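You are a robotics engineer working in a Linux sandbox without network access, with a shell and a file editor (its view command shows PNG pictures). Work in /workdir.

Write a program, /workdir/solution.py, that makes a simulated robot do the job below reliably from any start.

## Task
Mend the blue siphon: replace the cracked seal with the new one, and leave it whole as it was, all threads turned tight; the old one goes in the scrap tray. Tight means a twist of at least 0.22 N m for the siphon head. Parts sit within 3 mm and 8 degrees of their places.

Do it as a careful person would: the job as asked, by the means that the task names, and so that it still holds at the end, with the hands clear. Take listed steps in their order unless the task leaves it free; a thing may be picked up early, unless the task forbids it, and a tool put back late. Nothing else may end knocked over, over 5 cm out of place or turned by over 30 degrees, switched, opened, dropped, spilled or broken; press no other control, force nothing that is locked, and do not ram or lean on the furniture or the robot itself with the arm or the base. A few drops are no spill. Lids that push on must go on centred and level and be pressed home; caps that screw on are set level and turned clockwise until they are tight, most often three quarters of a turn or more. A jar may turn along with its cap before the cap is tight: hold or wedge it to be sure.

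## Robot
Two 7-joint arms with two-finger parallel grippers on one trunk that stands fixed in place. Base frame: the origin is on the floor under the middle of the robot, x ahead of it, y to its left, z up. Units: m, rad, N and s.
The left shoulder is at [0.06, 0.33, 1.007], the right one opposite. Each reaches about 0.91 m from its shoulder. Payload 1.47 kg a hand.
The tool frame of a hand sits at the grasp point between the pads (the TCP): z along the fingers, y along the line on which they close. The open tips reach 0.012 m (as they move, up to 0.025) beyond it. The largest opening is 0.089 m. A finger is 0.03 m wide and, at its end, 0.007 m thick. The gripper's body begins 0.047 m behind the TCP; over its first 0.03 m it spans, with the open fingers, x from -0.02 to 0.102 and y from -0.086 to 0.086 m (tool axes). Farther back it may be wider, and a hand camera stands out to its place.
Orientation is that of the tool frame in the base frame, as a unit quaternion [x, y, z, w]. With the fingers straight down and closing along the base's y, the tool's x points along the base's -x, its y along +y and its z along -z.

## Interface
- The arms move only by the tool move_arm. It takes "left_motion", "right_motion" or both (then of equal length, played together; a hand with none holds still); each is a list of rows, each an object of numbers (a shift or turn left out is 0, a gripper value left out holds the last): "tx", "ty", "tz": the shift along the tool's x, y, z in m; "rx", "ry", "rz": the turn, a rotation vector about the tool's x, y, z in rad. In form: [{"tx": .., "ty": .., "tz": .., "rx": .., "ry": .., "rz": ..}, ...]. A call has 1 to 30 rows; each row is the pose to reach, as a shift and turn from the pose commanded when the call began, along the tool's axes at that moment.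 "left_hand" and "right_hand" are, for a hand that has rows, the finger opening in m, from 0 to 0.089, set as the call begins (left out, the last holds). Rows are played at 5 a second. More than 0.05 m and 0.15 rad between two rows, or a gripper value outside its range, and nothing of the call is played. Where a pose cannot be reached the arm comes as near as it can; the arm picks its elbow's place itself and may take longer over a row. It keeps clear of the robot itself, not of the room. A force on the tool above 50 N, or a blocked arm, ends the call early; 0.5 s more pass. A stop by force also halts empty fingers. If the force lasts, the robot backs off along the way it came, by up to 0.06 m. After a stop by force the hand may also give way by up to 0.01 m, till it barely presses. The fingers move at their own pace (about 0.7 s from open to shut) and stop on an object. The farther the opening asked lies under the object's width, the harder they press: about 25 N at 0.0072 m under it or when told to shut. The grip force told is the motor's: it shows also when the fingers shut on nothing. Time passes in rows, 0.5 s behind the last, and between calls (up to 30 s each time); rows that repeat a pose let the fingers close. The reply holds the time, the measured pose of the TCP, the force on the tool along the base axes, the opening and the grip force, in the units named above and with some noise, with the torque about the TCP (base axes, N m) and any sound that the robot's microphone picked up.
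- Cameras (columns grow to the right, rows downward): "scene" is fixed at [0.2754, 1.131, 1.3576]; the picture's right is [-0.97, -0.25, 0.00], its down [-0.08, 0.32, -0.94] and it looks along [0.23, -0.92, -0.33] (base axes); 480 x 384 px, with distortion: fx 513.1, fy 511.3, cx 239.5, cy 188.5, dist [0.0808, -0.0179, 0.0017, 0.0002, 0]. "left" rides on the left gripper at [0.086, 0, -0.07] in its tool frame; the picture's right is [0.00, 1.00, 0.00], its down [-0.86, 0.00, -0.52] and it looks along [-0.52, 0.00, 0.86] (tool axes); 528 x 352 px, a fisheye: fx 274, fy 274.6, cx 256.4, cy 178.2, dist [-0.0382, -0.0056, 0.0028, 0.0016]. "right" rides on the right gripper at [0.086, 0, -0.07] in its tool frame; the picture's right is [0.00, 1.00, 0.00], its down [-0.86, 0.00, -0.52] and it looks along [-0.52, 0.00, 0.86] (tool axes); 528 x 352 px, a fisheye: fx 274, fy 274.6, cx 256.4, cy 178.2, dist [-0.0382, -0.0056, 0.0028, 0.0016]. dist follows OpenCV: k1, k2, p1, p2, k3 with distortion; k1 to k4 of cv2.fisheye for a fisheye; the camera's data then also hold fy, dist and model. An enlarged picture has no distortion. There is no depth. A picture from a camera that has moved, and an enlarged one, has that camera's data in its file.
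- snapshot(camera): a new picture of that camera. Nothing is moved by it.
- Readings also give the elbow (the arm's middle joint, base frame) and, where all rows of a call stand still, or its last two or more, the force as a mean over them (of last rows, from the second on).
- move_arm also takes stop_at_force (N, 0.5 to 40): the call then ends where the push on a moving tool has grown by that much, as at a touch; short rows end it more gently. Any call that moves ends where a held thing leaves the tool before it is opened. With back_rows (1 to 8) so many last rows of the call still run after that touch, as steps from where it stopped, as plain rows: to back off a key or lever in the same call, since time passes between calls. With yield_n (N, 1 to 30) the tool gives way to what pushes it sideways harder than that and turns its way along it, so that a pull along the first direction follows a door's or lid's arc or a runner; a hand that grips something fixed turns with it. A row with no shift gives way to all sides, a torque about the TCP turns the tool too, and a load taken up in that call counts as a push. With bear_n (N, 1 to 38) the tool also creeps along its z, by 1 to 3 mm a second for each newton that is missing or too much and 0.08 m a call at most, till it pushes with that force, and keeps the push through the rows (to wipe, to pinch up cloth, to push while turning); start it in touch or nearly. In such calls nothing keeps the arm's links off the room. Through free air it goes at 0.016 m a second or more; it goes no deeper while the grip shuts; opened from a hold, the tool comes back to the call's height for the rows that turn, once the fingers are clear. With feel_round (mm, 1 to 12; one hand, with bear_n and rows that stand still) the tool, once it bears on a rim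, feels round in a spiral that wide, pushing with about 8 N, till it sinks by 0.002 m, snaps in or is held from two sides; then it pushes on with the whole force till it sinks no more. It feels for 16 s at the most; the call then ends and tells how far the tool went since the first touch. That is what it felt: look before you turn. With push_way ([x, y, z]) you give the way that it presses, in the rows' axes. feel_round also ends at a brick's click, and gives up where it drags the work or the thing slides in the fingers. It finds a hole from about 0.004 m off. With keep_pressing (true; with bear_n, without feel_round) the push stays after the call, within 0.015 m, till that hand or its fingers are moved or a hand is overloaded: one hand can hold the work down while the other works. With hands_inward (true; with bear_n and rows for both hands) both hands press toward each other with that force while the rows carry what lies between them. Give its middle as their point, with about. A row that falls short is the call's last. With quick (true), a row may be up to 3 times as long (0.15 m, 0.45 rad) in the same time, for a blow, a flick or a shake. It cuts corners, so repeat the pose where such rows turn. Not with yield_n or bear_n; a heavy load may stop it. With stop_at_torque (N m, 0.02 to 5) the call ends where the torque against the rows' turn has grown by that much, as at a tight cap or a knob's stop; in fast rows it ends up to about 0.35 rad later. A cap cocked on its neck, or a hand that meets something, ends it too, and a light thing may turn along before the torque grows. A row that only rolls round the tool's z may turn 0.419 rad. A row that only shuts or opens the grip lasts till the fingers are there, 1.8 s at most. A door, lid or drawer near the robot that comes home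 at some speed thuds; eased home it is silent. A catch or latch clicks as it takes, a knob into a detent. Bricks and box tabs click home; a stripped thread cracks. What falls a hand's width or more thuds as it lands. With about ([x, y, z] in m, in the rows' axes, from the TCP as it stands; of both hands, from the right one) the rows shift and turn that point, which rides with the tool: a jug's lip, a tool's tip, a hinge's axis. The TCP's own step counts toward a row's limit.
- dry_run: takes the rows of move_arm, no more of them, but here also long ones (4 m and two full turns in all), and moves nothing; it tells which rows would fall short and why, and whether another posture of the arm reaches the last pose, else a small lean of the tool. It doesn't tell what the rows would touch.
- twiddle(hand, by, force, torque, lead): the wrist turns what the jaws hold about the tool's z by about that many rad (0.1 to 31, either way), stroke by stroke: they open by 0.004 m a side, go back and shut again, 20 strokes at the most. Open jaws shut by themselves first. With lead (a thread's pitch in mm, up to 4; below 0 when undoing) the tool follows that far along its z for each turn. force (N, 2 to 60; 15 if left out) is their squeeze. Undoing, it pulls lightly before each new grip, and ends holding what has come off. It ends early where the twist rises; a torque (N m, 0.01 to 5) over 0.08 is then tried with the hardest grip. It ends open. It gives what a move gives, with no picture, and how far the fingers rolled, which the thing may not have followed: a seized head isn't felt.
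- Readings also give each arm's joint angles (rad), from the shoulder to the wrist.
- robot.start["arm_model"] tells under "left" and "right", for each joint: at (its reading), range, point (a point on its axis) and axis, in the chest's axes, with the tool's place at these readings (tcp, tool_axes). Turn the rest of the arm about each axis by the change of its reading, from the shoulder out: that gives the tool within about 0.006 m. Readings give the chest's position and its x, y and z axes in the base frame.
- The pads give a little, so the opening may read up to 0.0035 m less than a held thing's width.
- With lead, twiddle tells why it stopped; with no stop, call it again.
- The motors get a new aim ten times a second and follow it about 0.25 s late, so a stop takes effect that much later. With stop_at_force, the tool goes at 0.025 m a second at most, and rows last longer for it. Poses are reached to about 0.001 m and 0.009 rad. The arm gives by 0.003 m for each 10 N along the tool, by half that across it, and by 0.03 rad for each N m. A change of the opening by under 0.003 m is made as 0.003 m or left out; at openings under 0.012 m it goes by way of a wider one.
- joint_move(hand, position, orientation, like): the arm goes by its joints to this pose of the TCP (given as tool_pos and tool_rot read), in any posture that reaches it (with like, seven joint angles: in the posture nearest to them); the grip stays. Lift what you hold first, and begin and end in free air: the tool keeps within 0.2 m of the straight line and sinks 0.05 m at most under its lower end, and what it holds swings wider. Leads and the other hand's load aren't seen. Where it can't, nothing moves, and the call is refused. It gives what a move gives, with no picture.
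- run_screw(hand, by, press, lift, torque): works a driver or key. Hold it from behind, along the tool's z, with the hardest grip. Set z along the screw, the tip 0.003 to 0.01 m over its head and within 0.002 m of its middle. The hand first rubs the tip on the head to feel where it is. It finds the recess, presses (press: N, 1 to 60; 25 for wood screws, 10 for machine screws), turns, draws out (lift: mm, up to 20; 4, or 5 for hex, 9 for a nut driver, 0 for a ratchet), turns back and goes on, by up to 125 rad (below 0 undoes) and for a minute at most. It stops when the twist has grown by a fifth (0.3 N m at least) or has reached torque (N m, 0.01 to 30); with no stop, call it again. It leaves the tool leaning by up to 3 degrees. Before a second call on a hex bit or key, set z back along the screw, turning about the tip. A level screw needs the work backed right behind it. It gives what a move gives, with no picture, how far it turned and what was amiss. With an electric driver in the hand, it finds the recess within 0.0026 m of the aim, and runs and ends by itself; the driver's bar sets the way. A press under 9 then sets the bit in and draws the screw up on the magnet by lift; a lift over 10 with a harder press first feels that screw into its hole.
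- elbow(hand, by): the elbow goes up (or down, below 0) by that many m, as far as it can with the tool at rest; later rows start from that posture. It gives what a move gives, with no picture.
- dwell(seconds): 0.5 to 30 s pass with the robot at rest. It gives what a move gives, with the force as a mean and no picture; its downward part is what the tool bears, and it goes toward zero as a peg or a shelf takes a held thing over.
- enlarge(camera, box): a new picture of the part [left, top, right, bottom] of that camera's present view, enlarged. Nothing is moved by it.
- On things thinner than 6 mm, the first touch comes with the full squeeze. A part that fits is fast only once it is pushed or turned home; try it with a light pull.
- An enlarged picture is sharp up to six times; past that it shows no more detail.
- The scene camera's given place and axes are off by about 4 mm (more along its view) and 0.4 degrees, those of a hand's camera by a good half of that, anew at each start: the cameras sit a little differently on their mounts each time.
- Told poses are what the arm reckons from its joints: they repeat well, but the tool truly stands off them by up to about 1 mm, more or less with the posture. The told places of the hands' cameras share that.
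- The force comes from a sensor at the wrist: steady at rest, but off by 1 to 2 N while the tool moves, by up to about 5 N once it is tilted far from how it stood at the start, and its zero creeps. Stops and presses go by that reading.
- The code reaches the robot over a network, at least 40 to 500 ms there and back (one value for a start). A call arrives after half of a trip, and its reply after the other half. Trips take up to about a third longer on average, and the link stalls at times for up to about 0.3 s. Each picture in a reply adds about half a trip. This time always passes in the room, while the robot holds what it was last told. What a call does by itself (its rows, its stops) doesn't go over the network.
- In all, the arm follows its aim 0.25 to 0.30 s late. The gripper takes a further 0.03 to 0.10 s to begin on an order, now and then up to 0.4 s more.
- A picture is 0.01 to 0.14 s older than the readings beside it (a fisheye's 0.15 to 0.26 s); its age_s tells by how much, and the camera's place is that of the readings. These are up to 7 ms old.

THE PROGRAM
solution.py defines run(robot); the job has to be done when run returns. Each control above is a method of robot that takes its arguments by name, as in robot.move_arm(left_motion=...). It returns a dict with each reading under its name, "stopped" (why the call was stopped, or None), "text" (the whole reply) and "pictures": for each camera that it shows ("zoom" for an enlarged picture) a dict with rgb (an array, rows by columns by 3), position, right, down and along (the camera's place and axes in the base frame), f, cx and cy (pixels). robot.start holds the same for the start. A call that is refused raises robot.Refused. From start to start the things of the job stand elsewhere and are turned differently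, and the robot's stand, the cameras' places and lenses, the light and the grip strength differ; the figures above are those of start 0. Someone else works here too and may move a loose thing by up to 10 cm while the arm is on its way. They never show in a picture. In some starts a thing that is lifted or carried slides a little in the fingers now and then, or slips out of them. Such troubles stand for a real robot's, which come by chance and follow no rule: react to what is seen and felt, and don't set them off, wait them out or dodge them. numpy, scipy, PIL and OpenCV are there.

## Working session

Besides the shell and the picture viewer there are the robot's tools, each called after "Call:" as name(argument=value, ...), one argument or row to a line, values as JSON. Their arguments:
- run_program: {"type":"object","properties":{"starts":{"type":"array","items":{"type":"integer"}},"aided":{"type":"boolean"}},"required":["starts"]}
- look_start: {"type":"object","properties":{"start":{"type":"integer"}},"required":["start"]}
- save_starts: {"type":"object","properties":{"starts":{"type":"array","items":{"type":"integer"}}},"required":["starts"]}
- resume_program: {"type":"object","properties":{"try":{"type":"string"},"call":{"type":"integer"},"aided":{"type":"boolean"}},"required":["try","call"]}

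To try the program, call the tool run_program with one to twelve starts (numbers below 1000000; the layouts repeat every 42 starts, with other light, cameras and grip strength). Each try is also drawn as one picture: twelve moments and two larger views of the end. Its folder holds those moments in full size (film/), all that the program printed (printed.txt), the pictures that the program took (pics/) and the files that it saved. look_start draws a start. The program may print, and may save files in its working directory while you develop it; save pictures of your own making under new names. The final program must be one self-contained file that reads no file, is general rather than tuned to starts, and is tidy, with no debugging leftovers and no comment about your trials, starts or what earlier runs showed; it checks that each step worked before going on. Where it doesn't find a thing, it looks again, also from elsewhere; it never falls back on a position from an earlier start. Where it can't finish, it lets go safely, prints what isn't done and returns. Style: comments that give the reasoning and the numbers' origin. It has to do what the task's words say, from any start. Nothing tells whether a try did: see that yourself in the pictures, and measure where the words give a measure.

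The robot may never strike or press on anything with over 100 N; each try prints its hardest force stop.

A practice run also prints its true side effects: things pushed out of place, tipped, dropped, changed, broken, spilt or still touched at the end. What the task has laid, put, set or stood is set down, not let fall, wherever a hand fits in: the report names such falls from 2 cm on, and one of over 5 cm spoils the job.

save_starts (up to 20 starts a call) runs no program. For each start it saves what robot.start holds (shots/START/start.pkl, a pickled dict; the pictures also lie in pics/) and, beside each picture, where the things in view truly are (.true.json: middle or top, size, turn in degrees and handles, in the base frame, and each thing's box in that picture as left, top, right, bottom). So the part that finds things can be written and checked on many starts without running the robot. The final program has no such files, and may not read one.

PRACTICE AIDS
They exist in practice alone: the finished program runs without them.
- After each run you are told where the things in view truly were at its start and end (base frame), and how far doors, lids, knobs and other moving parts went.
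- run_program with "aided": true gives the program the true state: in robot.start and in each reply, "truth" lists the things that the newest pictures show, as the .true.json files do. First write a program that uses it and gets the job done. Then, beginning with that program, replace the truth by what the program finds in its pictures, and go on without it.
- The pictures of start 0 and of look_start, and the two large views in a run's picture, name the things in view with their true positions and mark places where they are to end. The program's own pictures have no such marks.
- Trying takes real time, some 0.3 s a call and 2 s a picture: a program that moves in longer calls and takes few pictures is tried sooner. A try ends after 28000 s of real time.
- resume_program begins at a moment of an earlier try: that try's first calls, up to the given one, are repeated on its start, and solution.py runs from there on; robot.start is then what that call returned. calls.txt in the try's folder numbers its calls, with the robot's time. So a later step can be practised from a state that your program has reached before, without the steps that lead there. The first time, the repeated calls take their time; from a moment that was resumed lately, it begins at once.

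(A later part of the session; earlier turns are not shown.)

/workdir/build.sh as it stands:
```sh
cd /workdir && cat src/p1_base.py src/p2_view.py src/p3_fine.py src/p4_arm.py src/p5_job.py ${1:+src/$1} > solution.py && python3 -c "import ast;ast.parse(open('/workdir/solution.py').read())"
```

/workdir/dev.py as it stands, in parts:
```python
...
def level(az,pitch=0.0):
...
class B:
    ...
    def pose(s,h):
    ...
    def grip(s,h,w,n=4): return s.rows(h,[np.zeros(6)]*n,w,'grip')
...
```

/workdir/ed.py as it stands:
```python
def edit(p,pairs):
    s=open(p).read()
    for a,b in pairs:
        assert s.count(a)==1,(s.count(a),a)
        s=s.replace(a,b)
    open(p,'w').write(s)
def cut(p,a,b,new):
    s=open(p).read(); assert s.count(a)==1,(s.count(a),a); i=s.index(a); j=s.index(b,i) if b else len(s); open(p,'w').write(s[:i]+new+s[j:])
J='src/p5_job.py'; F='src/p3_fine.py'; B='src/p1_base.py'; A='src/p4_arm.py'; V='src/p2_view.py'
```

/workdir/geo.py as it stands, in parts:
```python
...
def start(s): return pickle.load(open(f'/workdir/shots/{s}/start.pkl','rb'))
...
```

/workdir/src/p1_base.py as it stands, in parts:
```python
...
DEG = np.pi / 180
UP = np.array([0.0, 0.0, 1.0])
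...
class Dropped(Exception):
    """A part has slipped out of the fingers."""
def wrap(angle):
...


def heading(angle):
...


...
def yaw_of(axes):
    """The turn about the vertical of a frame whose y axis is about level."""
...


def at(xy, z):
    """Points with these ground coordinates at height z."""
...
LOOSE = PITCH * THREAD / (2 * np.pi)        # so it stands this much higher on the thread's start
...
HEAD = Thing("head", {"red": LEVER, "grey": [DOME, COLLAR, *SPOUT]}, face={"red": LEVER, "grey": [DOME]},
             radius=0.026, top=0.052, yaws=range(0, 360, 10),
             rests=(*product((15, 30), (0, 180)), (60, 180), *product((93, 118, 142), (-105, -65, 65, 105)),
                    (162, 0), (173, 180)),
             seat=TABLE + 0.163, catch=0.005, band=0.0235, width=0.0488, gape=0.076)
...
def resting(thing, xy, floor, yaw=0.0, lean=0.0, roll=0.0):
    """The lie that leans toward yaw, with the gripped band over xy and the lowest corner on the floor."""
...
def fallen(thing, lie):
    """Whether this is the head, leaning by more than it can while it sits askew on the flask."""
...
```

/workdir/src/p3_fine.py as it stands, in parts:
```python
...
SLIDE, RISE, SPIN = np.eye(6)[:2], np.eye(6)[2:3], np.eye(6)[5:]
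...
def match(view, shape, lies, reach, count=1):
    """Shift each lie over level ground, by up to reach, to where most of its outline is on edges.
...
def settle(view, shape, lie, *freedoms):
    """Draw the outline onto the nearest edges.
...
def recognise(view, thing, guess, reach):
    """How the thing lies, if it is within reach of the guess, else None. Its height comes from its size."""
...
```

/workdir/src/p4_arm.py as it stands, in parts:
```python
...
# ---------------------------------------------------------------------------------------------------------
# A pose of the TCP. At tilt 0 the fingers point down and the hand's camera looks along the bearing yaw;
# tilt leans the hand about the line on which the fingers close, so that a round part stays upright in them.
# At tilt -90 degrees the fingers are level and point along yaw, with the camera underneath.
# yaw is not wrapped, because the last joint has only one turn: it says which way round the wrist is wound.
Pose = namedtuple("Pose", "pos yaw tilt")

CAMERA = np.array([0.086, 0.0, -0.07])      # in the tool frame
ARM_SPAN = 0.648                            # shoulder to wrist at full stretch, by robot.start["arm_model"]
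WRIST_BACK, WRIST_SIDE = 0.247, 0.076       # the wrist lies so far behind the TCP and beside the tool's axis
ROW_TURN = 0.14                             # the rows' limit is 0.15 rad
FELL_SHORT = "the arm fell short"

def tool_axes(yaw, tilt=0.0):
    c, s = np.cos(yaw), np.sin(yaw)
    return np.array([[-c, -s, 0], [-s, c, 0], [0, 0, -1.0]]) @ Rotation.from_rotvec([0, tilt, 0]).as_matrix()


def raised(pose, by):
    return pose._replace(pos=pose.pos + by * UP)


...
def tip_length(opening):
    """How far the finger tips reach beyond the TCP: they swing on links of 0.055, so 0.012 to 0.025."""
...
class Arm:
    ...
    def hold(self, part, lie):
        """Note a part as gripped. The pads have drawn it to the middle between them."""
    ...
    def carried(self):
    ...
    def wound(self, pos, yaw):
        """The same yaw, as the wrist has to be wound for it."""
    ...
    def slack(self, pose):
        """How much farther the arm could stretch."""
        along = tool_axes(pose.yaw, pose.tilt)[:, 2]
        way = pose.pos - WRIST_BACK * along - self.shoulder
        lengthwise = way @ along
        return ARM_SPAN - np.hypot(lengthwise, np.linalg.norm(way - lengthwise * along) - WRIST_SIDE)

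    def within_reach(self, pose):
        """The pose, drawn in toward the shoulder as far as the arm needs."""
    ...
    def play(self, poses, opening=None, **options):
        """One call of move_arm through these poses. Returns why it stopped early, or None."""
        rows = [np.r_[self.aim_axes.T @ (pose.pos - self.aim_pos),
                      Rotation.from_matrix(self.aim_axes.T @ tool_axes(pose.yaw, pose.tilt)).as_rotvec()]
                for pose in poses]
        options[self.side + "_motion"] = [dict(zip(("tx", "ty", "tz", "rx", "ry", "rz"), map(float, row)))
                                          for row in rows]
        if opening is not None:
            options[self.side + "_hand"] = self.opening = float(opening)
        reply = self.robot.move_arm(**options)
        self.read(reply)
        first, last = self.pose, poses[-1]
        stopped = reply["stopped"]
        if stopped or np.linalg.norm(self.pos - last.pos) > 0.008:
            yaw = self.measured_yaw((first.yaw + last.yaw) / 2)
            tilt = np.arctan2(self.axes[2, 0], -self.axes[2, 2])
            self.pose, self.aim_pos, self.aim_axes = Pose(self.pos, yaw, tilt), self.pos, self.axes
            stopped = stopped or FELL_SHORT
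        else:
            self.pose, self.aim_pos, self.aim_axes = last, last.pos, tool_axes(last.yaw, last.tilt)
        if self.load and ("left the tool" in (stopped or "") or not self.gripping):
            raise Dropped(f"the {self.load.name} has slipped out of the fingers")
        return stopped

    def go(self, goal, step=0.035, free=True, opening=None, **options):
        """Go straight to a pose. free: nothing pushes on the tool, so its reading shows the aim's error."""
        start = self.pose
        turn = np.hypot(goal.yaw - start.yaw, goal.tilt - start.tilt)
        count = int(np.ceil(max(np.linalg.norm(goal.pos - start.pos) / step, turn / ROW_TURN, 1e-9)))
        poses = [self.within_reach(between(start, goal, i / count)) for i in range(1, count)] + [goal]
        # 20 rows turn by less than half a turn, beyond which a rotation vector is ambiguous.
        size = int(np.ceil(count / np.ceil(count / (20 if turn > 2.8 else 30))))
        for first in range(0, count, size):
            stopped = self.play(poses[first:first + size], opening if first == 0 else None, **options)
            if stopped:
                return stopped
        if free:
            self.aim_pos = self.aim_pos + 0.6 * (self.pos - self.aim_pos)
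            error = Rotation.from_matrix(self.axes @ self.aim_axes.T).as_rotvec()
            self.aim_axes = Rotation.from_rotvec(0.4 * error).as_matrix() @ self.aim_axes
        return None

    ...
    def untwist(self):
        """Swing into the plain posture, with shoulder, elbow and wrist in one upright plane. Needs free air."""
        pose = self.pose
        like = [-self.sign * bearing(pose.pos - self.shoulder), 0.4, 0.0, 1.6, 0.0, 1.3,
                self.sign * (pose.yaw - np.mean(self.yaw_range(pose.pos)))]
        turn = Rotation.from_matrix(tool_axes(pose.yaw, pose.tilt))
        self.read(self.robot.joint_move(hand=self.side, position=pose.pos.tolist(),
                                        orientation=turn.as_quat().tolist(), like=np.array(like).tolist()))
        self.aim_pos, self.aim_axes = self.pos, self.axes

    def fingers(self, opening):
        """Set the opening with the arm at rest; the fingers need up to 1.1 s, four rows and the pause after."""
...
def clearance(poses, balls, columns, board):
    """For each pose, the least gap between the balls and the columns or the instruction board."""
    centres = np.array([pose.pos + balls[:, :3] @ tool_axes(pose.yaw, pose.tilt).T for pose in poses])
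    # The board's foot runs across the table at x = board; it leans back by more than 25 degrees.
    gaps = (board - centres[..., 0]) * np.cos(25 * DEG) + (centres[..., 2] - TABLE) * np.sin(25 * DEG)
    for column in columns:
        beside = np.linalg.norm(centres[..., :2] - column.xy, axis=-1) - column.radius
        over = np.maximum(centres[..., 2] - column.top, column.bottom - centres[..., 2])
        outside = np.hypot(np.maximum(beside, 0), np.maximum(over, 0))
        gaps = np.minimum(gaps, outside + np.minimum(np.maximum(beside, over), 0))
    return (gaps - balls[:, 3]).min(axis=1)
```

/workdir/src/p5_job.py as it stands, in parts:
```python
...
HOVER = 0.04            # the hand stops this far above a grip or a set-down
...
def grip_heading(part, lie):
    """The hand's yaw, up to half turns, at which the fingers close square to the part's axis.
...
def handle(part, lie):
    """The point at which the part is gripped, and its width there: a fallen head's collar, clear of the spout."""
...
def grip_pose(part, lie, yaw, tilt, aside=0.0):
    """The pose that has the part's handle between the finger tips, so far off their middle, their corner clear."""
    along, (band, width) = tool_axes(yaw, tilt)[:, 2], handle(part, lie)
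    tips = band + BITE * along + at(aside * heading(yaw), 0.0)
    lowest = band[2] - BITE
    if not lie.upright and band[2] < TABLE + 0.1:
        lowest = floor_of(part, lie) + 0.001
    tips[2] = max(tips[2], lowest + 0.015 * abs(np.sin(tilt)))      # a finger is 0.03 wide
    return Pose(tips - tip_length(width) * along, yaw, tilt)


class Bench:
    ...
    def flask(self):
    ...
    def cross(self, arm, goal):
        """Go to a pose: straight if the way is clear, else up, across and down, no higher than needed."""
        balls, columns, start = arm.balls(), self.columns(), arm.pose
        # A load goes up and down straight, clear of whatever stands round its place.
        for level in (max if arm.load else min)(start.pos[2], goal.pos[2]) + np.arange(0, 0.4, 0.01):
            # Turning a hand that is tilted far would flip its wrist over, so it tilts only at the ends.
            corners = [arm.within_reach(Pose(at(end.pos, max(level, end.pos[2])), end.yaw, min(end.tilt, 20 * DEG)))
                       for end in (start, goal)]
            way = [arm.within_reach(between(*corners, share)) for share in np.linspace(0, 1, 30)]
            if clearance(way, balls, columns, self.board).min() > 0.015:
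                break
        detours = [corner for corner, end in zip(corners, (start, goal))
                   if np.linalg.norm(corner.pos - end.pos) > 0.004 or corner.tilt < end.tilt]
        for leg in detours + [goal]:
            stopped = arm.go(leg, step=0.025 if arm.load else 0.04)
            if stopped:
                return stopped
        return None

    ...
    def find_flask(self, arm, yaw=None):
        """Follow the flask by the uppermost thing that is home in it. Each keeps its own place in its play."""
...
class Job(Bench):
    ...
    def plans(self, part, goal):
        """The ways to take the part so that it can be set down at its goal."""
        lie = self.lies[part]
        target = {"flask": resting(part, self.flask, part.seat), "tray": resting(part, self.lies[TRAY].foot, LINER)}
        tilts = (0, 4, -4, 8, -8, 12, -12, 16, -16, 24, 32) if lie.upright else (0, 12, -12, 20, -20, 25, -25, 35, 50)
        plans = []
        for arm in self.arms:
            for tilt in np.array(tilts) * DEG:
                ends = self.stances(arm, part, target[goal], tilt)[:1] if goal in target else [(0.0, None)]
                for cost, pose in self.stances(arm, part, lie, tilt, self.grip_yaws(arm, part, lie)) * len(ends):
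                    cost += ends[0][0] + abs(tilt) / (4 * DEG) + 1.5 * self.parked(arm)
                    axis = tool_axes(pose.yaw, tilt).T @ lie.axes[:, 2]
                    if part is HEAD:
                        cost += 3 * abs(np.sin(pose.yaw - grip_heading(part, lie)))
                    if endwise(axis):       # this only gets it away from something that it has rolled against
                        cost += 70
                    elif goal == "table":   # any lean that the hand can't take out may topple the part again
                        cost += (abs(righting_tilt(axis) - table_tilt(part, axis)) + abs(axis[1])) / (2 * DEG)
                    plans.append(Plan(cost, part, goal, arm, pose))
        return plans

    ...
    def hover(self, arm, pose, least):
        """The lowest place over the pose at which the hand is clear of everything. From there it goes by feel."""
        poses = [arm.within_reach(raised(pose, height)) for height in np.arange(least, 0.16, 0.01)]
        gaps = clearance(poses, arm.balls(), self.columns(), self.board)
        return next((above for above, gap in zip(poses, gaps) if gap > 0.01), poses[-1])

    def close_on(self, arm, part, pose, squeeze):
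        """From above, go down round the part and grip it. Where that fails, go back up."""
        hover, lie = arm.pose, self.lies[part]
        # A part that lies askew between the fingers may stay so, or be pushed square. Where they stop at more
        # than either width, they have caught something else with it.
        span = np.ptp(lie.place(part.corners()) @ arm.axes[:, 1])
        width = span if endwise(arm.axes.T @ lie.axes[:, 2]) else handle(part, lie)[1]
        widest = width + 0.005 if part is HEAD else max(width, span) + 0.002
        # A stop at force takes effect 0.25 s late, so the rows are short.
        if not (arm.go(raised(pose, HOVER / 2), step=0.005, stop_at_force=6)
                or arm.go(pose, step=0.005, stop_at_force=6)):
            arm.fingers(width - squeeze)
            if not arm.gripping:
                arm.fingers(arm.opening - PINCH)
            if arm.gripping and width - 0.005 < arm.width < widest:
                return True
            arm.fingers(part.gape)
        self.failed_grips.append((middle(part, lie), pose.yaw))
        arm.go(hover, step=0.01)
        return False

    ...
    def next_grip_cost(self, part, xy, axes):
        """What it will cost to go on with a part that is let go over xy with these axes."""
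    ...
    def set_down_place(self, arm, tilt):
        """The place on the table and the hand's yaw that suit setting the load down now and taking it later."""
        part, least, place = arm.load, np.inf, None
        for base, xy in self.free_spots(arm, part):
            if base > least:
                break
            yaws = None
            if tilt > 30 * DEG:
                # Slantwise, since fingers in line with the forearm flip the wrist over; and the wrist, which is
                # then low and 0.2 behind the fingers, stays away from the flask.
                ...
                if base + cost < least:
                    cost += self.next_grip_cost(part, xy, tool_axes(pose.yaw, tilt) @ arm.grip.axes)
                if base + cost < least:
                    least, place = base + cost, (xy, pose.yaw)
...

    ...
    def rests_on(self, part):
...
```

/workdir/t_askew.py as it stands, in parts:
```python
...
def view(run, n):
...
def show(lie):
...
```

```bash
cd /workdir; cat > e1.py <<'E'
from ed import *
edit(A, [
('''# A pose of the TCP. At tilt 0 the fingers point down and the hand's camera looks along the bearing yaw;
# tilt leans the hand about the line on which the fingers close, so that a round part stays upright in them.
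# At tilt -90 degrees the fingers are level and point along yaw, with the camera underneath.
# yaw is not wrapped, because the last joint has only one turn: it says which way round the wrist is wound.
Pose = namedtuple("Pose", "pos yaw tilt")

CAMERA''', '''CAMERA'''),
('''def tool_axes(yaw, tilt=0.0):
    c, s = np.cos(yaw), np.sin(yaw)
    return np.array([[-c, -s, 0], [-s, c, 0], [0, 0, -1.0]]) @ Rotation.from_rotvec([0, tilt, 0]).as_matrix()


def raised(pose, by):
    return pose._replace(pos=pose.pos + by * UP)
''', '''def tool_axes(yaw, tilt=0.0, roll=0.0):
    c, s = np.cos(yaw), np.sin(yaw)
    return np.array([[-c, -s, 0], [-s, c, 0], [0, 0, -1.0]]) @ Rotation.from_euler("XY", [roll, tilt]).as_matrix()


class Pose(namedtuple("Pose", "pos yaw tilt roll", defaults=[0.0])):
    """A pose of the TCP.

    At tilt 0 the fingers point down and the hand's camera looks along the bearing yaw; tilt leans the hand
    about the line on which the fingers close, so that a round part stays upright in them. At tilt -90 degrees
    the fingers are level and point along yaw, with the camera underneath. roll takes that line off the level.
    yaw is not wrapped, because the last joint has only one turn: it says which way round the wrist is wound.
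    """

    @property
    def axes(self):
        return tool_axes(self.yaw, self.tilt, self.roll)


def raised(pose, by):
    return pose._replace(pos=pose.pos + by * UP)


def drawn_up(pose, by):
    """Raised along the pads' faces, so that what lies between them is passed without a touch."""
    return pose._replace(pos=pose.pos - by * tool_axes(pose.yaw, 0.0, pose.roll)[:, 2])
'''),
("along = tool_axes(pose.yaw, pose.tilt)[:, 2]", "along = pose.axes[:, 2]"),
("self.aim_axes.T @ tool_axes(pose.yaw, pose.tilt)).as_rotvec()]", "self.aim_axes.T @ pose.axes).as_rotvec()]"),
('''            tilt = np.arctan2(self.axes[2, 0], -self.axes[2, 2])
            self.pose, self.aim_pos, self.aim_axes = Pose(self.pos, yaw, tilt), self.pos, self.axes''',
'''            tilt, roll = np.arctan2(self.axes[2, 0], -self.axes[2, 2]), -np.arcsin(self.axes[2, 1])
            self.pose, self.aim_pos, self.aim_axes = Pose(self.pos, yaw, tilt, roll), self.pos, self.axes'''),
("last, last.pos, tool_axes(last.yaw, last.tilt)", "last, last.pos, last.axes"),
("turn = np.hypot(goal.yaw - start.yaw, goal.tilt - start.tilt)", "turn = np.linalg.norm(np.subtract(goal[1:], start[1:]))"),
("turn = Rotation.from_matrix(tool_axes(pose.yaw, pose.tilt))", "turn = Rotation.from_matrix(pose.axes)"),
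("balls[:, :3] @ tool_axes(pose.yaw, pose.tilt).T for", "balls[:, :3] @ pose.axes.T for"),
("ROW_TURN = 0.14                             # the rows' limit is 0.15 rad", "ROW_TURN = 0.14                             # the rows' limit is 0.15 rad"),
])
edit(J, [
('''    along, (band, width) = tool_axes(yaw, tilt)[:, 2], handle(part, lie)
''', '''    roll = 0.0
    if part is HEAD and not (lie.upright or fallen(part, lie)):
        # It hangs askew on the valve. Level fingers would lever it upright, and sweep the valve out with its foot.
        axis = tool_axes(yaw).T @ lie.axes[:, 2]
        roll = np.arctan2(axis[1], -axis[2])
    along, (band, width) = tool_axes(yaw, tilt, roll)[:, 2], handle(part, lie)
'''),
("return Pose(tips - tip_length(width) * along, yaw, tilt)", "return Pose(tips - tip_length(width) * along, yaw, tilt, roll)"),
('''            corners = [arm.within_reach(Pose(at(end.pos, max(level, end.pos[2])), end.yaw, min(end.tilt, 20 * DEG)))
                       for end in (start, goal)]''',
'''            corners = [arm.within_reach(raised(end, max(level - end.pos[2], 0))._replace(tilt=min(end.tilt, 20 * DEG)))
                       for end in (start, goal)]'''),
("axis = tool_axes(pose.yaw, tilt).T @ lie.axes[:, 2]\n                    if part is HEAD:", "axis = pose.axes.T @ lie.axes[:, 2]\n                    if part is HEAD:"),
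("poses = [arm.within_reach(raised(pose, height)) for height in np.arange(least, 0.16, 0.01)]", "poses = [arm.within_reach(drawn_up(pose, height)) for height in np.arange(least, 0.16, 0.01)]"),
("if not (arm.go(raised(pose, HOVER / 2), step=0.005, stop_at_force=6)", "if not (arm.go(drawn_up(pose, HOVER / 2), step=0.005, stop_at_force=6)"),
("self.next_grip_cost(part, xy, tool_axes(pose.yaw, tilt) @ arm.grip.axes)", "self.next_grip_cost(part, xy, pose.axes @ arm.grip.axes)"),
])
edit(B, [
('''             rests=(*product((15, 30), (0, 180)), (60, 180), *product((93, 118, 142), (-105, -65, 65, 105)),
                    (162, 0), (173, 180)),''',
'''             rests=(*product((15, 30), (0, 180)), *product((22,), (-120, -60, 60, 120)), (60, 180),
                    *product((93, 118, 142), (-105, -65, 65, 105)), (162, 0), (173, 180)),'''),
])
E
python3 e1.py && cat > t_askew2.py <<'E'
from t_askew import *
from multiprocessing import Pool
def one(n):
    guess = resting(HEAD, np.array([0.503, 0.158]), HEAD.seat + LOOSE)
    v = view("080_start223", n); t = time.time()
    lie = recognise(v, HEAD, guess, 0.035)
    out = "%d %s %.0fs" % (n, show(lie), time.time()-t)
    lies = [resting(HEAD, guess.foot, guess.foot[2], y*DEG) for y in HEAD.yaws]
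    sc, rough = match(v, HEAD.face, lies, 0.035)[0]
    out += " | upright score %.2f share %.2f %.2f" % (sc, settle(v, HEAD.face, rough, SLIDE, SPIN)[0], settle(v, HEAD.face, rough, SLIDE, SPIN, RISE)[0])
    if lie is not None and not lie.upright:
        turns = np.c_[np.zeros((3, 3)), lie.axes.T]
        s, l = settle(v, HEAD.shape, lie, turns, SLIDE, RISE)
        out += " | free %.2f %s" % (s, show(l))
        p = grip_pose(HEAD, lie, grip_heading(HEAD, lie), 0.0)
        out += " roll %.1f y.axis %.3f" % (p.roll/DEG, p.axes[:,1] @ lie.axes[:,2])
    return out
if __name__ == "__main__":
    with Pool(4) as p:
        for o in p.map(one, (140, 143, 147, 161, 164, 167, 171, 174, 178, 181)): print(o)
E
nproc; OMP_NUM_THREADS=1 timeout 500 python3 t_askew2.py
```

```text
2
140 foot [499.3 160.4 920.4] yaw -42 lean 24.8 toward 13 38s | upright score 0.54 share 0.34 0.44 | free 0.71 foot [499.3 160.3 919.8] yaw -42 lean 25.0 toward 13 roll 20.8 y.axis 0.000
143 foot [500.1 160.8 920.4] yaw -43 lean 24.7 toward 12 42s | upright score 0.51 share 0.28 0.38 | free 0.79 foot [500.  160.7 919.9] yaw -43 lean 24.9 toward 12 roll 20.6 y.axis -0.000
147 foot [506.5 161.5 920.1] yaw -43 lean 23.6 toward 15 30s | upright score 0.54 share 0.03 0.05 | free 0.81 foot [506.  161.6 919.5] yaw -43 lean 23.9 toward 14 roll 20.3 y.axis 0.000
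161 foot [499.5 160.2 920.5] yaw -42 lean 25.0 toward 13 30s | upright score 0.53 share 0.32 0.43 | free 0.74 foot [499.4 160.1 920.1] yaw -42 lean 25.1 toward 13 roll 21.0 y.axis 0.000
164 foot [500.  161.  920.4] yaw -43 lean 24.7 toward 12 41s | upright score 0.50 share 0.27 0.40 | free 0.80 foot [499.8 160.9 919.9] yaw -43 lean 24.9 toward 12 roll 20.6 y.axis 0.000
167 foot [500.2 161.  920.4] yaw -43 lean 24.6 toward 12 44s | upright score 0.52 share 0.14 0.43 | free 0.81 foot [500.  160.9 919.9] yaw -43 lean 24.8 toward 12 roll 20.5 y.axis 0.000
171 foot [506.5 161.2 920.1] yaw -43 lean 23.7 toward 15 28s | upright score 0.55 share 0.02 0.02 | free 0.79 foot [506.  161.2 919.4] yaw -43 lean 23.9 toward 15 roll 20.4 y.axis 0.000
174 foot [500.  161.  920.4] yaw -43 lean 24.7 toward 12 31s | upright score 0.51 share 0.12 0.42 | free 0.77 foot [499.9 160.9 920. ] yaw -43 lean 24.9 toward 12 roll 20.6 y.axis -0.000
178 foot [499.9 160.9 920.4] yaw -43 lean 24.6 toward 12 22s | upright score 0.53 share 0.28 0.39 | free 0.80 foot [499.8 160.8 919.8] yaw -43 lean 24.8 toward 12 roll 20.5 y.axis -0.000
181 foot [506.4 161.  920.1] yaw -43 lean 23.5 toward 15 3s | upright score 0.55 share 0.02 0.09 | free 0.81 foot [506.  161.  919.4] yaw -43 lean 23.7 toward 15 roll 20.3 y.axis 0.000
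```

```bash
cd /workdir
cat > src/x_askew.py <<'E'

_lift = Job.lift
ONCE = []
def lift(self, arm, part):
    if part is not HEAD or ONCE: return _lift(self, arm, part)
    ONCE.append(1)
    rng = np.random.default_rng(int(self.flask[0] * 1e6))
    way, by = rng.uniform(-np.pi, np.pi), rng.uniform(0.006, 0.0085)
    arm.hold(part, self.lies.pop(part)); self.stack.remove(part)
    start = arm.pose
    arm.go(raised(start, 0.021), step=0.003, free=False)
    arm.go(raised(start, 0.021)._replace(pos=start.pos + at(by * heading(way), 0.021)), step=0.002, free=False)
    print("let go %.1f mm off, %.0f from the spout" % (by * 1000, wrap(way - yaw_of(arm.carried().axes)) / DEG))
    arm.fingers(0.089)
    raise Dropped("test")
Job.lift = lift
_co = Job.close_on
def close_on(self, arm, part, pose, squeeze):
    lie = self.lies[part]
    ok = _co(self, arm, part, pose, squeeze)
    if ONCE: print("grip", part.name, ok, "lean %.0f roll %.0f tilt %.0f w %.4f" % (np.arccos(min(1, lie.axes[2, 2])) / DEG, pose.roll / DEG, pose.tilt / DEG, arm.width))
    return ok
Job.close_on = close_on
_step2 = Job.step
def step(self):
    if ONCE and HEAD in self.lies and self.rests_on(HEAD) != "flask" and self.lies[HEAD].upright:
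        self.find_flask(self.turner)
        T = self.robot.truth
        print("stack", [t.name for t in self.stack], {n: (T[n]["centre"], T[n].get("tilt")) for n in ("brass valve", "siphon head") if n in T})
        raise SystemExit_
    return _step2(self)
class SystemExit_(Exception): pass
Job.step = step
_run2 = run
def run(robot):
    try: _run2(robot)
    except SystemExit_: pass
E
cat src/hooks.py src/x_askew.py > src/hx.py; sh build.sh hx.py
```

```text
(no output)
```

Call:
run_program(
  starts=[1067,1068,1069,1070,1071,1072,1073,1074,1075,1076],
  aided=true,
)

```text
start 1067: the program ran to its end; ended at 1323 s after 421 calls; force stops 0; side effects: none; picture: runs/081_start1067/film.png
truly, at the start (base frame, m): siphon flask middle [0.614, 0.008, 0.829], turned -68.0 degrees; new seal middle [0.735, -0.049, 0.753], turned -90.0 degrees; siphon head middle [0.614, 0.007, 0.938], turned -68.0 degrees; scrap top [0.74, 0.105, 0.744], turned -90.0 degrees; grate bar middle [0.534, -0.33, 0.757], turned 0.0 degrees
truly, at the end (base frame, m): siphon flask middle [0.767, -0.078, 0.786], turned -135.0 degrees; brass valve middle [0.819, -0.212, 0.756], turned -152.0 degrees; siphon head middle [0.824, -0.204, 0.765], turned 152.0 degrees; cracked seal middle [0.802, -0.24, 0.757], turned 137.0 degrees; scrap top [0.74, 0.105, 0.744], turned -90.0 degrees
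let go 7.8 mm off, -15 from the spout
Stopped: the valve is nowhere to be seen.
Not done: the cracked seal into the scrap tray; the new seal into the flask; the valve into the new seal; the head back on, tight.
rel 8.0 421

start 1068: the program ran to its end; ended at 374 s after 156 calls; force stops 0; side effects: none; picture: runs/081_start1068/film.png
truly, at the start (base frame, m): siphon flask middle [0.675, -0.065, 0.829], turned -88.0 degrees; new seal middle [0.636, -0.255, 0.753], turned -79.0 degrees; siphon head middle [0.675, -0.066, 0.938], turned -88.0 degrees; scrap top [0.499, -0.114, 0.744], turned 128.0 degrees; grate bar middle [0.434, -0.43, 0.757], turned 0.0 degrees; grate bar middle [0.47, -0.43, 0.757], turned 0.0 degrees; scrap tray middle [0.499, -0.114, 0.754], turned 128.0 degrees; grate bar middle [0.506, -0.43, 0.757], turned 0.0 degrees; grate bar middle [0.542, -0.43, 0.757], turned 0.0 degrees; grate bar middle [0.578, -0.43, 0.757], turned 0.0 degrees; bar rest middle [0.56, -0.43, 0.746], turned -90.0 degrees; spares dish middle [0.636, -0.255, 0.746], turned -79.0 degrees
truly, at the end (base frame, m): siphon flask middle [0.678, -0.079, 0.829], turned -95.0 degrees; new seal middle [0.636, -0.255, 0.753], turned -79.0 degrees; brass valve middle [0.679, -0.078, 0.935], turned -107.0 degrees; siphon head middle [0.488, -0.264, 0.775], turned -70.0 degrees; cracked seal middle [0.678, -0.078, 0.92], turned -98.0 degrees; scrap top [0.499, -0.114, 0.744], turned 128.0 degrees; siphon leaflet middle [0.912, -0.139, 0.873], turned -89.0 degrees; spares dish middle [0.636, -0.255, 0.746], turned -79.0 degrees; scrap tray middle [0.499, -0.114, 0.754], turned 128.0 degrees; ripe lemon middle [0.96, -0.17, 1.212], turned -90.0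 degrees; grate bar middle [0.686, -0.43, 0.757], turned 0.0 degrees; grate bar middle [0.65, -0.43, 0.757], turned 0.0 degrees; grate bar middle [0.614, -0.43, 0.757], turned 0.0 degrees; grate bar middle [0.578, -0.43, 0.757], turned 0.0 degrees; grate bar middle [0.542, -0.43, 0.757], turned 0.0 degrees; bar rest middle [0.56, -0.43, 0.746], turned -90.0 degrees
let go 6.3 mm off, -68 from the spout
grip head False lean 0 roll 0 tilt 0 w 0.0756
grip head True lean 0 roll 0 tilt 0 w 0.0490
stack ['flask', 'cracked seal', 'valve'] {'brass valve': ([0.679, -0.078, 0.935], 0), 'siphon head': ([0.488, -0.264, 0.775], 0)}

start 1069: the program ran to its end; ended at 335 s after 146 calls; force stops 0; side effects: none; picture: runs/081_start1069/film.png
truly, at the start (base frame, m): siphon flask middle [0.482, 0.099, 0.829], turned -67.0 degrees; new seal middle [0.583, -0.153, 0.753], turned -90.0 degrees; siphon head middle [0.482, 0.098, 0.938], turned -67.0 degrees; scrap top [0.629, -0.014, 0.744], turned -28.0 degrees; spares dish middle [0.583, -0.153, 0.746], turned -90.0 degrees; grate bar middle [0.434, -0.33, 0.757], turned 0.0 degrees; grate bar middle [0.47, -0.33, 0.757], turned 0.0 degrees; grate bar middle [0.506, -0.33, 0.757], turned 0.0 degrees; scrap tray middle [0.629, -0.014, 0.754], turned -28.0 degrees
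truly, at the end (base frame, m): siphon flask middle [0.482, 0.099, 0.829], turned -66.0 degrees; new seal middle [0.583, -0.153, 0.753], turned -90.0 degrees; brass valve middle [0.483, 0.1, 0.935], turned -65.0 degrees; siphon head middle [0.484, -0.052, 0.775], turned -133.0 degrees; cracked seal middle [0.483, 0.099, 0.92], turned -65.0 degrees; scrap top [0.629, -0.014, 0.744], turned -28.0 degrees; scrap tray middle [0.629, -0.014, 0.754], turned -28.0 degrees; spares dish middle [0.583, -0.153, 0.746], turned -90.0 degrees; grate bar middle [0.434, -0.33, 0.757], turned 0.0 degrees; firebrick middle [0.428, -0.483, 0.751], turned 0.0 degrees; grate bar middle [0.47, -0.33, 0.757], turned 0.0 degrees; grate bar middle [0.506, -0.33, 0.757], turned 0.0 degrees; firebrick middle [0.428, -0.569, 0.751], turned 0.0 degrees
let go 7.0 mm off, 123 from the spout
grip head True lean 27 roll 23 tilt 0 w 0.0520
stack ['flask', 'cracked seal', 'valve'] {'brass valve': ([0.483, 0.1, 0.935], 0), 'siphon head': ([0.484, -0.052, 0.775], 0)}

start 1070: the program ran to its end; ended at 1484 s after 384 calls; force stops 0; side effects: none; picture: runs/081_start1070/film.png
truly, at the start (base frame, m): siphon flask middle [0.452, -0.028, 0.829], turned -121.0 degrees; new seal middle [0.485, -0.167, 0.753], turned -88.0 degrees; siphon head middle [0.452, -0.029, 0.938], turned -121.0 degrees; scrap top [0.64, 0.055, 0.744], turned -90.0 degrees; spares dish middle [0.485, -0.167, 0.746], turned -88.0 degrees; grate bar middle [0.434, -0.38, 0.757], turned 0.0 degrees; scrap tray middle [0.64, 0.055, 0.754], turned -90.0 degrees; grate bar middle [0.47, -0.38, 0.757], turned 0.0 degrees
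truly, at the end (base frame, m): siphon flask middle [0.452, -0.028, 0.829], turned -120.0 degrees; new seal middle [0.485, -0.167, 0.753], turned -88.0 degrees; siphon head middle [0.462, -0.01, 0.948], turned -86.0 degrees; cracked seal middle [0.453, -0.027, 0.92], turned -120.0 degrees; scrap top [0.64, 0.055, 0.744], turned -90.0 degrees; grate bar middle [0.434, -0.38, 0.757], turned 0.0 degrees; grate bar middle [0.47, -0.38, 0.757], turned 0.0 degrees; firebrick middle [0.428, -0.533, 0.751], turned 0.0 degrees; grate bar middle [0.506, -0.38, 0.757], turned 0.0 degrees
let go 7.6 mm off, 152 from the spout
grip head False lean 60 roll 0 tilt 0 w 0.0763
grip head False lean 65 roll 0 tilt 0 w 0.0763
Stopped: the head is nowhere to be seen.
Not done: the cracked seal into the scrap tray; the new seal into the flask; the valve into the new seal; the head back on, tight.
rel 2.0 384

start 1071: the program ran to its end; ended at 1946 s after 711 calls; force stops 0; side effects: ss worn on the floor; ss worn was dropped, not set down; picture: runs/081_start1071/film.png
truly, at the start (base frame, m): siphon flask middle [0.569, 0.092, 0.829], turned -77.0 degrees; new seal middle [0.699, -0.14, 0.753], turned -121.0 degrees; siphon head middle [0.569, 0.091, 0.938], turned -77.0 degrees; scrap top [0.74, 0.105, 0.744], turned -90.0 degrees
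truly, at the end (base frame, m): siphon flask middle [-0.23, 1.101, 0.042], turned -70.0 degrees; new seal middle [0.699, -0.14, 0.753], turned -121.0 degrees; brass valve middle [0.636, 0.075, 0.75], turned 102.0 degrees; siphon head middle [0.662, -0.041, 0.765], turned 100.0 degrees; scrap top [0.74, 0.105, 0.744], turned -90.0 degrees
let go 6.5 mm off, -24 from the spout
grip cracked seal False lean 0 roll 0 tilt 4 w 0.0524
Stopped: the cracked seal is nowhere to be seen.
Not done: the cracked seal into the scrap tray; the new seal into the flask; the valve into the new seal; the head back on, tight.
rel 9.0 711

start 1072: the program ran to its end; ended at 1379 s after 360 calls; force stops 0; side effects: none; picture: runs/081_start1072/film.png
truly, at the start (base frame, m): siphon flask middle [0.516, -0.02, 0.829], turned -46.0 degrees; new seal middle [0.674, -0.02, 0.753], turned -111.0 degrees; siphon head middle [0.516, -0.02, 0.938], turned -46.0 degrees; scrap top [0.69, 0.105, 0.744], turned -90.0 degrees
truly, at the end (base frame, m): siphon flask middle [0.515, -0.017, 0.829], turned -40.0 degrees; new seal middle [0.674, -0.02, 0.753], turned -111.0 degrees; brass valve middle [0.515, -0.018, 0.935], turned -39.0 degrees; siphon head middle [0.634, -0.154, 0.775], turned -52.0 degrees; cracked seal middle [0.515, -0.018, 0.92], turned -41.0 degrees; scrap top [0.69, 0.105, 0.744], turned -90.0 degrees; spares dish middle [0.674, -0.02, 0.746], turned -111.0 degrees; scrap tray middle [0.69, 0.105, 0.754], turned -90.0 degrees; grate bar middle [0.484, -0.33, 0.757], turned 0.0 degrees; grate bar middle [0.52, -0.33, 0.757], turned 0.0 degrees; grate bar middle [0.556, -0.33, 0.757], turned 0.0 degrees; grate bar middle [0.592, -0.33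, 0.757], turned 0.0 degrees; grate bar middle [0.628, -0.33, 0.757], turned 0.0 degrees; bar rest middle [0.61, -0.33, 0.746], turned -90.0 degrees
let go 8.5 mm off, -106 from the spout
grip head False lean 0 roll 0 tilt 0 w 0.0763
grip head False lean 0 roll 0 tilt 0 w 0.0763
grip head False lean 0 roll 0 tilt 0 w 0.0763
grip head False lean 0 roll 0 tilt 0 w 0.0763
grip head False lean 0 roll 0 tilt 0 w 0.0763
grip head False lean 0 roll 0 tilt 0 w 0.0763
grip head True lean 140 roll 0 tilt 0 w 0.0508
stack ['flask', 'cracked seal', 'valve'] {'brass valve': ([0.515, -0.018, 0.935], 0), 'siphon head': ([0.634, -0.154, 0.775], 0)}

start 1073: the program ran to its end; ended at 359 s after 141 calls; force stops 0; side effects: none; picture: runs/081_start1073/film.png
truly, at the start (base frame, m): siphon flask middle [0.451, 0.092, 0.829], turned -112.0 degrees; new seal middle [0.445, -0.056, 0.753], turned -106.0 degrees; siphon head middle [0.451, 0.092, 0.938], turned -112.0 degrees; scrap top [0.623, 0.126, 0.744], turned -108.0 degrees; grate bar middle [0.434, -0.23, 0.757], turned 0.0 degrees; grate bar middle [0.47, -0.23, 0.757], turned 0.0 degrees; spares dish middle [0.445, -0.056, 0.746], turned -106.0 degrees; grate bar middle [0.506, -0.23, 0.757], turned 0.0 degrees; grate bar middle [0.542, -0.23, 0.757], turned 0.0 degrees; grate bar middle [0.578, -0.23, 0.757], turned 0.0 degrees; bar rest middle [0.56, -0.23, 0.746], turned -90.0 degrees
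truly, at the end (base frame, m): siphon flask middle [0.45, 0.093, 0.829], turned -112.0 degrees; new seal middle [0.445, -0.056, 0.753], turned -106.0 degrees; brass valve middle [0.45, 0.094, 0.935], turned -112.0 degrees; siphon head middle [0.584, -0.029, 0.775], turned -125.0 degrees; cracked seal middle [0.45, 0.094, 0.92], turned -111.0 degrees; scrap top [0.623, 0.126, 0.744], turned -108.0 degrees; spares dish middle [0.445, -0.056, 0.746], turned -106.0 degrees; scrap tray middle [0.623, 0.126, 0.754], turned -108.0 degrees; grate bar middle [0.434, -0.23, 0.757], turned 0.0 degrees; grate bar middle [0.47, -0.23, 0.757], turned 0.0 degrees; grate bar middle [0.506, -0.23, 0.757], turned 0.0 degrees; grate bar middle [0.542, -0.23, 0.757], turned 0.0 degrees; grate bar middle [0.578, -0.23, 0.757], turned 0.0 degrees; bar rest middle [0.56, -0.23, 0.746], turned -90.0 degrees; firebrick middle [0.428, -0.383, 0.751], turned 0.0 degrees; grate bar middle [0.614, -0.23, 0.757], turned 0.0 degrees
let go 6.6 mm off, 166 from the spout
grip head True lean 32 roll 6 tilt 0 w 0.0488
stack ['flask', 'cracked seal', 'valve'] {'brass valve': ([0.45, 0.094, 0.935], 0), 'siphon head': ([0.584, -0.029, 0.775], 0)}

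start 1074: the program ran to its end; ended at 1678 s after 621 calls; force stops 0; side effects: none; picture: runs/081_start1074/film.png
truly, at the start (base frame, m): siphon flask middle [0.533, 0.145, 0.829], turned -88.0 degrees; new seal middle [0.52, -0.024, 0.753], turned -57.0 degrees; siphon head middle [0.533, 0.144, 0.938], turned -88.0 degrees; scrap top [0.69, 0.155, 0.744], turned -90.0 degrees
truly, at the end (base frame, m): siphon flask middle [0.532, 0.145, 0.829], turned -88.0 degrees; new seal middle [0.532, 0.145, 0.92], turned -94.0 degrees; brass valve middle [0.532, 0.145, 0.936], turned 75.0 degrees; siphon head middle [0.6, -0.119, 0.775], turned 179.0 degrees; scrap top [0.69, 0.155, 0.744], turned -90.0 degrees; grate bar middle [0.592, -0.28, 0.757], turned 0.0 degrees; grate bar middle [0.628, -0.28, 0.757], turned 0.0 degrees; grate bar middle [0.554, -0.281, 0.757], turned 2.0 degrees; bar rest middle [0.61, -0.28, 0.746], turned -90.0 degrees; grate bar middle [0.664, -0.28, 0.757], turned 0.0 degrees; grate bar middle [0.52, -0.28, 0.757], turned 0.0 degrees; grate bar middle [0.7, -0.28, 0.757], turned 0.0 degrees; grate bar middle [0.484, -0.28, 0.757], turned 0.0 degrees; spares dish middle [0.47, -0.087, 0.746], turned -88.0 degrees; grate bar middle [0.736, -0.28, 0.757], turned 0.0 degrees; scrap tray middle [0.69, 0.155, 0.754], turned -90.0 degrees
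let go 8.3 mm off, 15 from the spout
grip cracked seal False lean 0 roll 0 tilt 12 w 0.0521
grip cracked seal False lean 0 roll 0 tilt 12 w 0.0521
grip cracked seal False lean 0 roll 0 tilt 12 w 0.0521
grip cracked seal True lean 0 roll 0 tilt 0 w 0.0308
grip new seal True lean 0 roll 0 tilt 0 w 0.0304
grip valve True lean 93 roll 0 tilt -20 w 0.0207
grip valve True lean 0 roll 0 tilt 4 w 0.0207
grip valve True lean 0 roll 0 tilt 4 w 0.0207
grip head True lean 92 roll 0 tilt -25 w 0.0503
stack ['flask', 'new seal', 'valve'] {'brass valve': ([0.532, 0.145, 0.936], 0), 'siphon head': ([0.6, -0.119, 0.775], 0)}

start 1075: the program ran to its end; ended at 372 s after 150 calls; force stops 0; side effects: none; picture: runs/081_start1075/film.png
truly, at the start (base frame, m): siphon flask middle [0.597, 0.013, 0.829], turned -92.0 degrees; new seal middle [0.572, -0.101, 0.753], turned -98.0 degrees; siphon head middle [0.597, 0.013, 0.938], turned -92.0 degrees; scrap top [0.74, 0.155, 0.744], turned -90.0 degrees
truly, at the end (base frame, m): siphon flask middle [0.596, 0.014, 0.829], turned -91.0 degrees; new seal middle [0.572, -0.101, 0.753], turned -98.0 degrees; brass valve middle [0.596, 0.016, 0.935], turned -92.0 degrees; siphon head middle [0.577, 0.142, 0.775], turned -61.0 degrees; cracked seal middle [0.596, 0.015, 0.92], turned -92.0 degrees; scrap top [0.74, 0.155, 0.744], turned -90.0 degrees; spares dish middle [0.572, -0.101, 0.746], turned -98.0 degrees; scrap tray middle [0.74, 0.155, 0.754], turned -90.0 degrees; grate bar middle [0.606, -0.28, 0.757], turned 0.0 degrees; grate bar middle [0.642, -0.28, 0.757], turned 0.0 degrees; grate bar middle [0.57, -0.28, 0.757], turned 0.0 degrees; grate bar middle [0.678, -0.28, 0.757], turned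 0.0 degrees; grate bar middle [0.534, -0.28, 0.757], turned 0.0 degrees; bar rest middle [0.66, -0.28, 0.746], turned -90.0 degrees; grate bar middle [0.714, -0.28, 0.757], turned 0.0 degrees; grate bar middle [0.75, -0.28, 0.757], turned 0.0 degrees
let go 8.2 mm off, 114 from the spout
grip head True lean 30 roll 25 tilt -12 w 0.0486
stack ['flask', 'cracked seal', 'valve'] {'brass valve': ([0.596, 0.016, 0.935], 0), 'siphon head': ([0.577, 0.142, 0.775], 0)}

start 1076: the program ran to its end; ended at 483 s after 174 calls; force stops 0; side effects: none; picture: runs/081_start1076/film.png
truly, at the start (base frame, m): siphon flask middle [0.684, -0.105, 0.829], turned -85.0 degrees; new seal middle [0.515, -0.211, 0.753], turned -91.0 degrees; siphon head middle [0.684, -0.105, 0.938], turned -85.0 degrees; scrap top [0.508, -0.056, 0.744], turned 153.0 degrees; spares dish middle [0.515, -0.211, 0.746], turned -91.0 degrees; grate bar middle [0.484, -0.38, 0.757], turned 0.0 degrees; scrap tray middle [0.508, -0.056, 0.754], turned 153.0 degrees
truly, at the end (base frame, m): siphon flask middle [0.681, -0.106, 0.829], turned -85.0 degrees; new seal middle [0.515, -0.211, 0.753], turned -91.0 degrees; brass valve middle [0.681, -0.106, 0.935], turned -93.0 degrees; siphon head middle [0.645, -0.214, 0.775], turned 42.0 degrees; cracked seal middle [0.68, -0.106, 0.92], turned -93.0 degrees; scrap top [0.508, -0.056, 0.744], turned 153.0 degrees; scrap tray middle [0.508, -0.056, 0.754], turned 153.0 degrees; spares dish middle [0.515, -0.211, 0.746], turned -91.0 degrees; siphon leaflet middle [0.978, -0.082, 0.873], turned -91.0 degrees; grate bar middle [0.628, -0.38, 0.757], turned 0.0 degrees; grate bar middle [0.664, -0.38, 0.757], turned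 0.0 degrees; grate bar middle [0.592, -0.38, 0.757], turned 0.0 degrees; grate bar middle [0.7, -0.38, 0.757], turned 0.0 degrees; grate bar middle [0.556, -0.38, 0.757], turned 0.0 degrees; bar rest middle [0.61, -0.38, 0.746], turned -90.0 degrees; grate bar middle [0.736, -0.38, 0.757], turned 0.0 degrees
let go 7.0 mm off, -111 from the spout
grip head False lean 0 roll 0 tilt 0 w 0.0757
grip head True lean 0 roll 0 tilt 0 w 0.0488
stack ['flask', 'cracked seal', 'valve'] {'brass valve': ([0.681, -0.106, 0.935], 0), 'siphon head': ([0.645, -0.214, 0.775], 0)}
```

```bash
cd /workdir; sh build.sh; for s in 1067 1068 1070 1071 1072 1076; do echo "== $s"; grep -n "" runs/081_start$s/log.txt | awk -F: '{ $1=""; print }' | awk '$1>=104' | head -9 | cut -c1-210; done; python3 - <<'E'
from PIL import Image
import glob, os
rows=[]
for s in (1067,1068,1070,1071,1072,1076):
    fs=sorted(glob.glob(f'runs/081_start{s}/pics/*_zoom.png'))
    fs=[f for f in fs if int(os.path.basename(f)[:3])>=128][:5]
    rows.append([Image.open(f).convert('RGB').resize((300,300)) for f in fs]); print(s,[os.path.basename(f)[:3] for f in fs])
im=Image.new('RGB',(1500,1800))
for j,r in enumerate(rows):
    for i,x in enumerate(r): im.paste(x,(300*i,300*j))
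im.save('m1.png')
E
```

```text
== 1067
 110 look l head NONE ([0.627, -0.012, 0.949], 35)
 113 look l head NONE ([0.627, -0.012, 0.949], 35)
 116 scan left head    -> [array([636.5, -26.6, 912. ]), array([618.3,  13.6, 912. ]), array([643. ,  -1.6, 912. ])]
 119 look l head yaw 208 [626.8 -11.2 952.4] y -38.5 lean 32 q [0.11] dguess [-19.9  30.8  10.7] err [-0.2  0.8  3.4] -33.00 35
 122 look l head yaw 118 [628.7 -12.6 950.5] y -38.9 lean 25 q [0.23] dguess [-13.5  27.4   6.7] err [ 1.7 -0.6  1.5] -33.00 35
 125 look l head yaw 218 [626.4 -10.9 952.4] y -38.7 lean 32 q [0.21] dguess [-6.9  4.3  2. ] err [-0.6  1.1  3.4] -33.00 35
 125 recover -> None
 125 best_plan head table -> (0, 'head', 'table', 'left', 141, 0)
 130 look l head yaw 141 [622.9 -12.  938.5] y 146.0 lean 164 q [0.25] dguess [ 15.1 -20.8  48.8] err [ -4.1  -0.  -10.5] -33.00 35
== 1068
 108 look r head yaw -79 [665.3 -95.5 939.8] y -48.1 lean 0 q [0.09] dguess [ -9.7 -24.6  -7.2] err [ -4.7 -14.5  -8.2] -48.00 26
 111 look r head yaw -69 [665.  -92.6 948.2] y -50.7 lean 0 q [0.0] dguess [-0.7  0.2  1.3] err [ -5.  -11.6   0.2] -48.00 26
 111 recover -> None
 111 best_plan head table -> (0, 'head', 'table', 'right', -51, 0)
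 114 look r head yaw -71 [665.  -92.5 948.1] y -50.6 lean 0 q [0.37] dguess [-0.1  0.4  1.1] err [ -5.  -11.5   0.1] -48.00 26
 122 take right head  -> False
 122 move head table -> None
 122 best_plan head table -> (200, 'head', 'table', 'right', -51, 0)
 125 look r head yaw -71 [679.4 -79.  947. ] y -69.1 lean 0 q [0.66] dguess [14.3 13.7  0.1] err [ 0.4 -0.   0. ] -69.00 0
== 1070
 111 look r head yaw -82 [460.9  -0.8 948.2] y -99.8 lean 55 q [0.15] dguess [-0.4 -8.1 16.1] err [-1.1  5.2 -0.8] -86.00 37
 114 look r head yaw 8 [462.   -5.9 947.8] y -95.7 lean 40 q [0.18] dguess [-2.2 -5.6  8.8] err [-0.   0.1 -1.2] -86.00 37
 114 recover -> None
 114 best_plan head table -> (0, 'head', 'table', 'right', -96, 0)
 117 look r head yaw -96 [461.6   1.1 948.2] y -96.7 lean 54 q [0.16] dguess [3.7 0.9 1.6] err [-0.4  7.1 -0.8] -86.00 37
 126 look r head yaw -103 [463.5  -4.3 938.7] y 90.0 lean 171 q [0.14] dguess [10.5 27.4 49.6] err [  1.5   1.7 -10.3] -86.00 37
 126 take right head  -> False
 126 move head table -> None
 126 best_plan head table -> (58, 'head', 'table', 'right', 0, -25)
== 1071
 110 look l head NONE ([0.584, 0.071, 0.949], 36)
 113 look l head NONE ([0.584, 0.071, 0.949], 36)
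 116 scan left head    -> [array([612.9,  65.1, 912. ]), array([575.7,  93.7, 912. ]), array([587.3,  61.9, 912. ])]
 119 look l head yaw 293 [582.2  72.1 952.1] y -38.1 lean 29 q [0.18] dguess [-38.2  22.    9.5] err [-1.8  1.1  3.1] -35.00 36
 122 look l head yaw 203 [581.   65.4 941. ] y 169.9 lean 127 q [0.11] dguess [-18.1  24.6  50.2] err [-3.  -5.6 -8. ] -35.00 36
 125 look l head NONE ([0.584, 0.071, 0.949], 36)
 129 look l head yaw 313 [583.6  70.9 949.3] y 116.7 lean 38 q [0.15] dguess [-2.9 -4.4  9.6] err [-0.4 -0.1  0.3] -35.00 36
 132 look l head yaw 223 [583.   69.  943.8] y 107.5 lean 45 q [0.12] dguess [-4.1 -2.8  7. ] err [-1.  -2.  -5.2] -35.00 36
 135 look l head NONE ([0.584, 0.071, 0.949], 36)
== 1072
 123 look r head yaw -124 [526.5 -38.7 929.8] y 63.2 lean 54 q [0.16] dguess [-13.8   7.4  -2.6] err [  0.5  -0.7 -19.2] 52.00 32
 126 look r head yaw -34 [528.9 -47.4 931.7] y -74.4 lean 96 q [0.17] dguess [-6.8 10.3 23.6] err [  2.9  -9.4 -17.3] 52.00 32
 129 look r head NONE ([0.526, -0.038, 0.949], 32)
 132 scan right head    -> [array([521.2, -31. , 912. ]), array([ 521.1, -105.9,  912. ]), array([543.8, -80.2, 912. ])]
 135 look r head yaw -124 [527.  -38.  927.8] y 66.2 lean 52 q [0.18] dguess [-13.9  12.3  -5.7] err [  1.    0.  -21.2] 52.00 32
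 138 look r head yaw -34 [529.2 -47.5 930.4] y -78.0 lean 98 q [0.11] dguess [-8.4 14.1 23.6] err [  3.2  -9.5 -18.6] 52.00 32
 141 look r head NONE ([0.526, -0.038, 0.949], 32)
 144 look r head NONE ([0.526, -0.038, 0.949], 32)
 147 look r head NONE ([0.526, -0.038, 0.949], 32)
== 1076
 108 look r head yaw -76 [ 655.3 -120.9  935.7] y -50.2 lean 0 q [0.21] dguess [-21.4 -12.9 -11.3] err [-13.7  -8.9 -13.3] -44.00 25
 111 look r head yaw -46 [ 668.  -111.9  950.5] y -40.2 lean 25 q [0.19] dguess [25.1 11.1  6.7] err [-1.   0.1  1.5] -44.00 25
 114 look r head yaw -136 [659.9 -95.2 960.9] y -34.3 lean 56 q [0.16] dguess [26.   3.7 29.5] err [-9.1 16.8 11.9] -44.00 25
 117 look r head yaw -56 [ 655.8 -117.7  944.1] y -49.1 lean 0 q [0.12] dguess [-25.6  -4.2 -28.4] err [-13.2  -5.7  -4.9] -44.00 25
 120 look r head yaw -56 [ 655.5 -116.9  948.4] y -47.6 lean 0 q [0.2] dguess [ 1.3 -2.9 -4.6] err [-13.5  -4.9  -0.6] -44.00 25
 120 recover -> None
 120 best_plan head table -> (0, 'head', 'table', 'right', -48, 0)
 123 look r head yaw -48 [ 655.2 -117.   949.4] y -47.2 lean 0 q [0.22] dguess [ 0.3 -1.1 -3.6] err [-13.8  -5.    0.4] -44.00 25
 129 look r head yaw -47 [ 655.2 -117.2  949.3] y -47.2 lean 0 q [0.22] dguess [ 0.6 -0.8 -3.7] err [-13.8  -5.2   0.3] -44.00 25
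1067 ['139', '143', '147', '151', '154']
1068 ['139', '143', '147', '150', '159']
1070 ['140', '144', '148', '153', '158']
1071 ['139', '143', '146', '150', '153']
1072 ['128', '153', '157', '161', '165']
1076 ['140', '144', '148', '152', '156']
```

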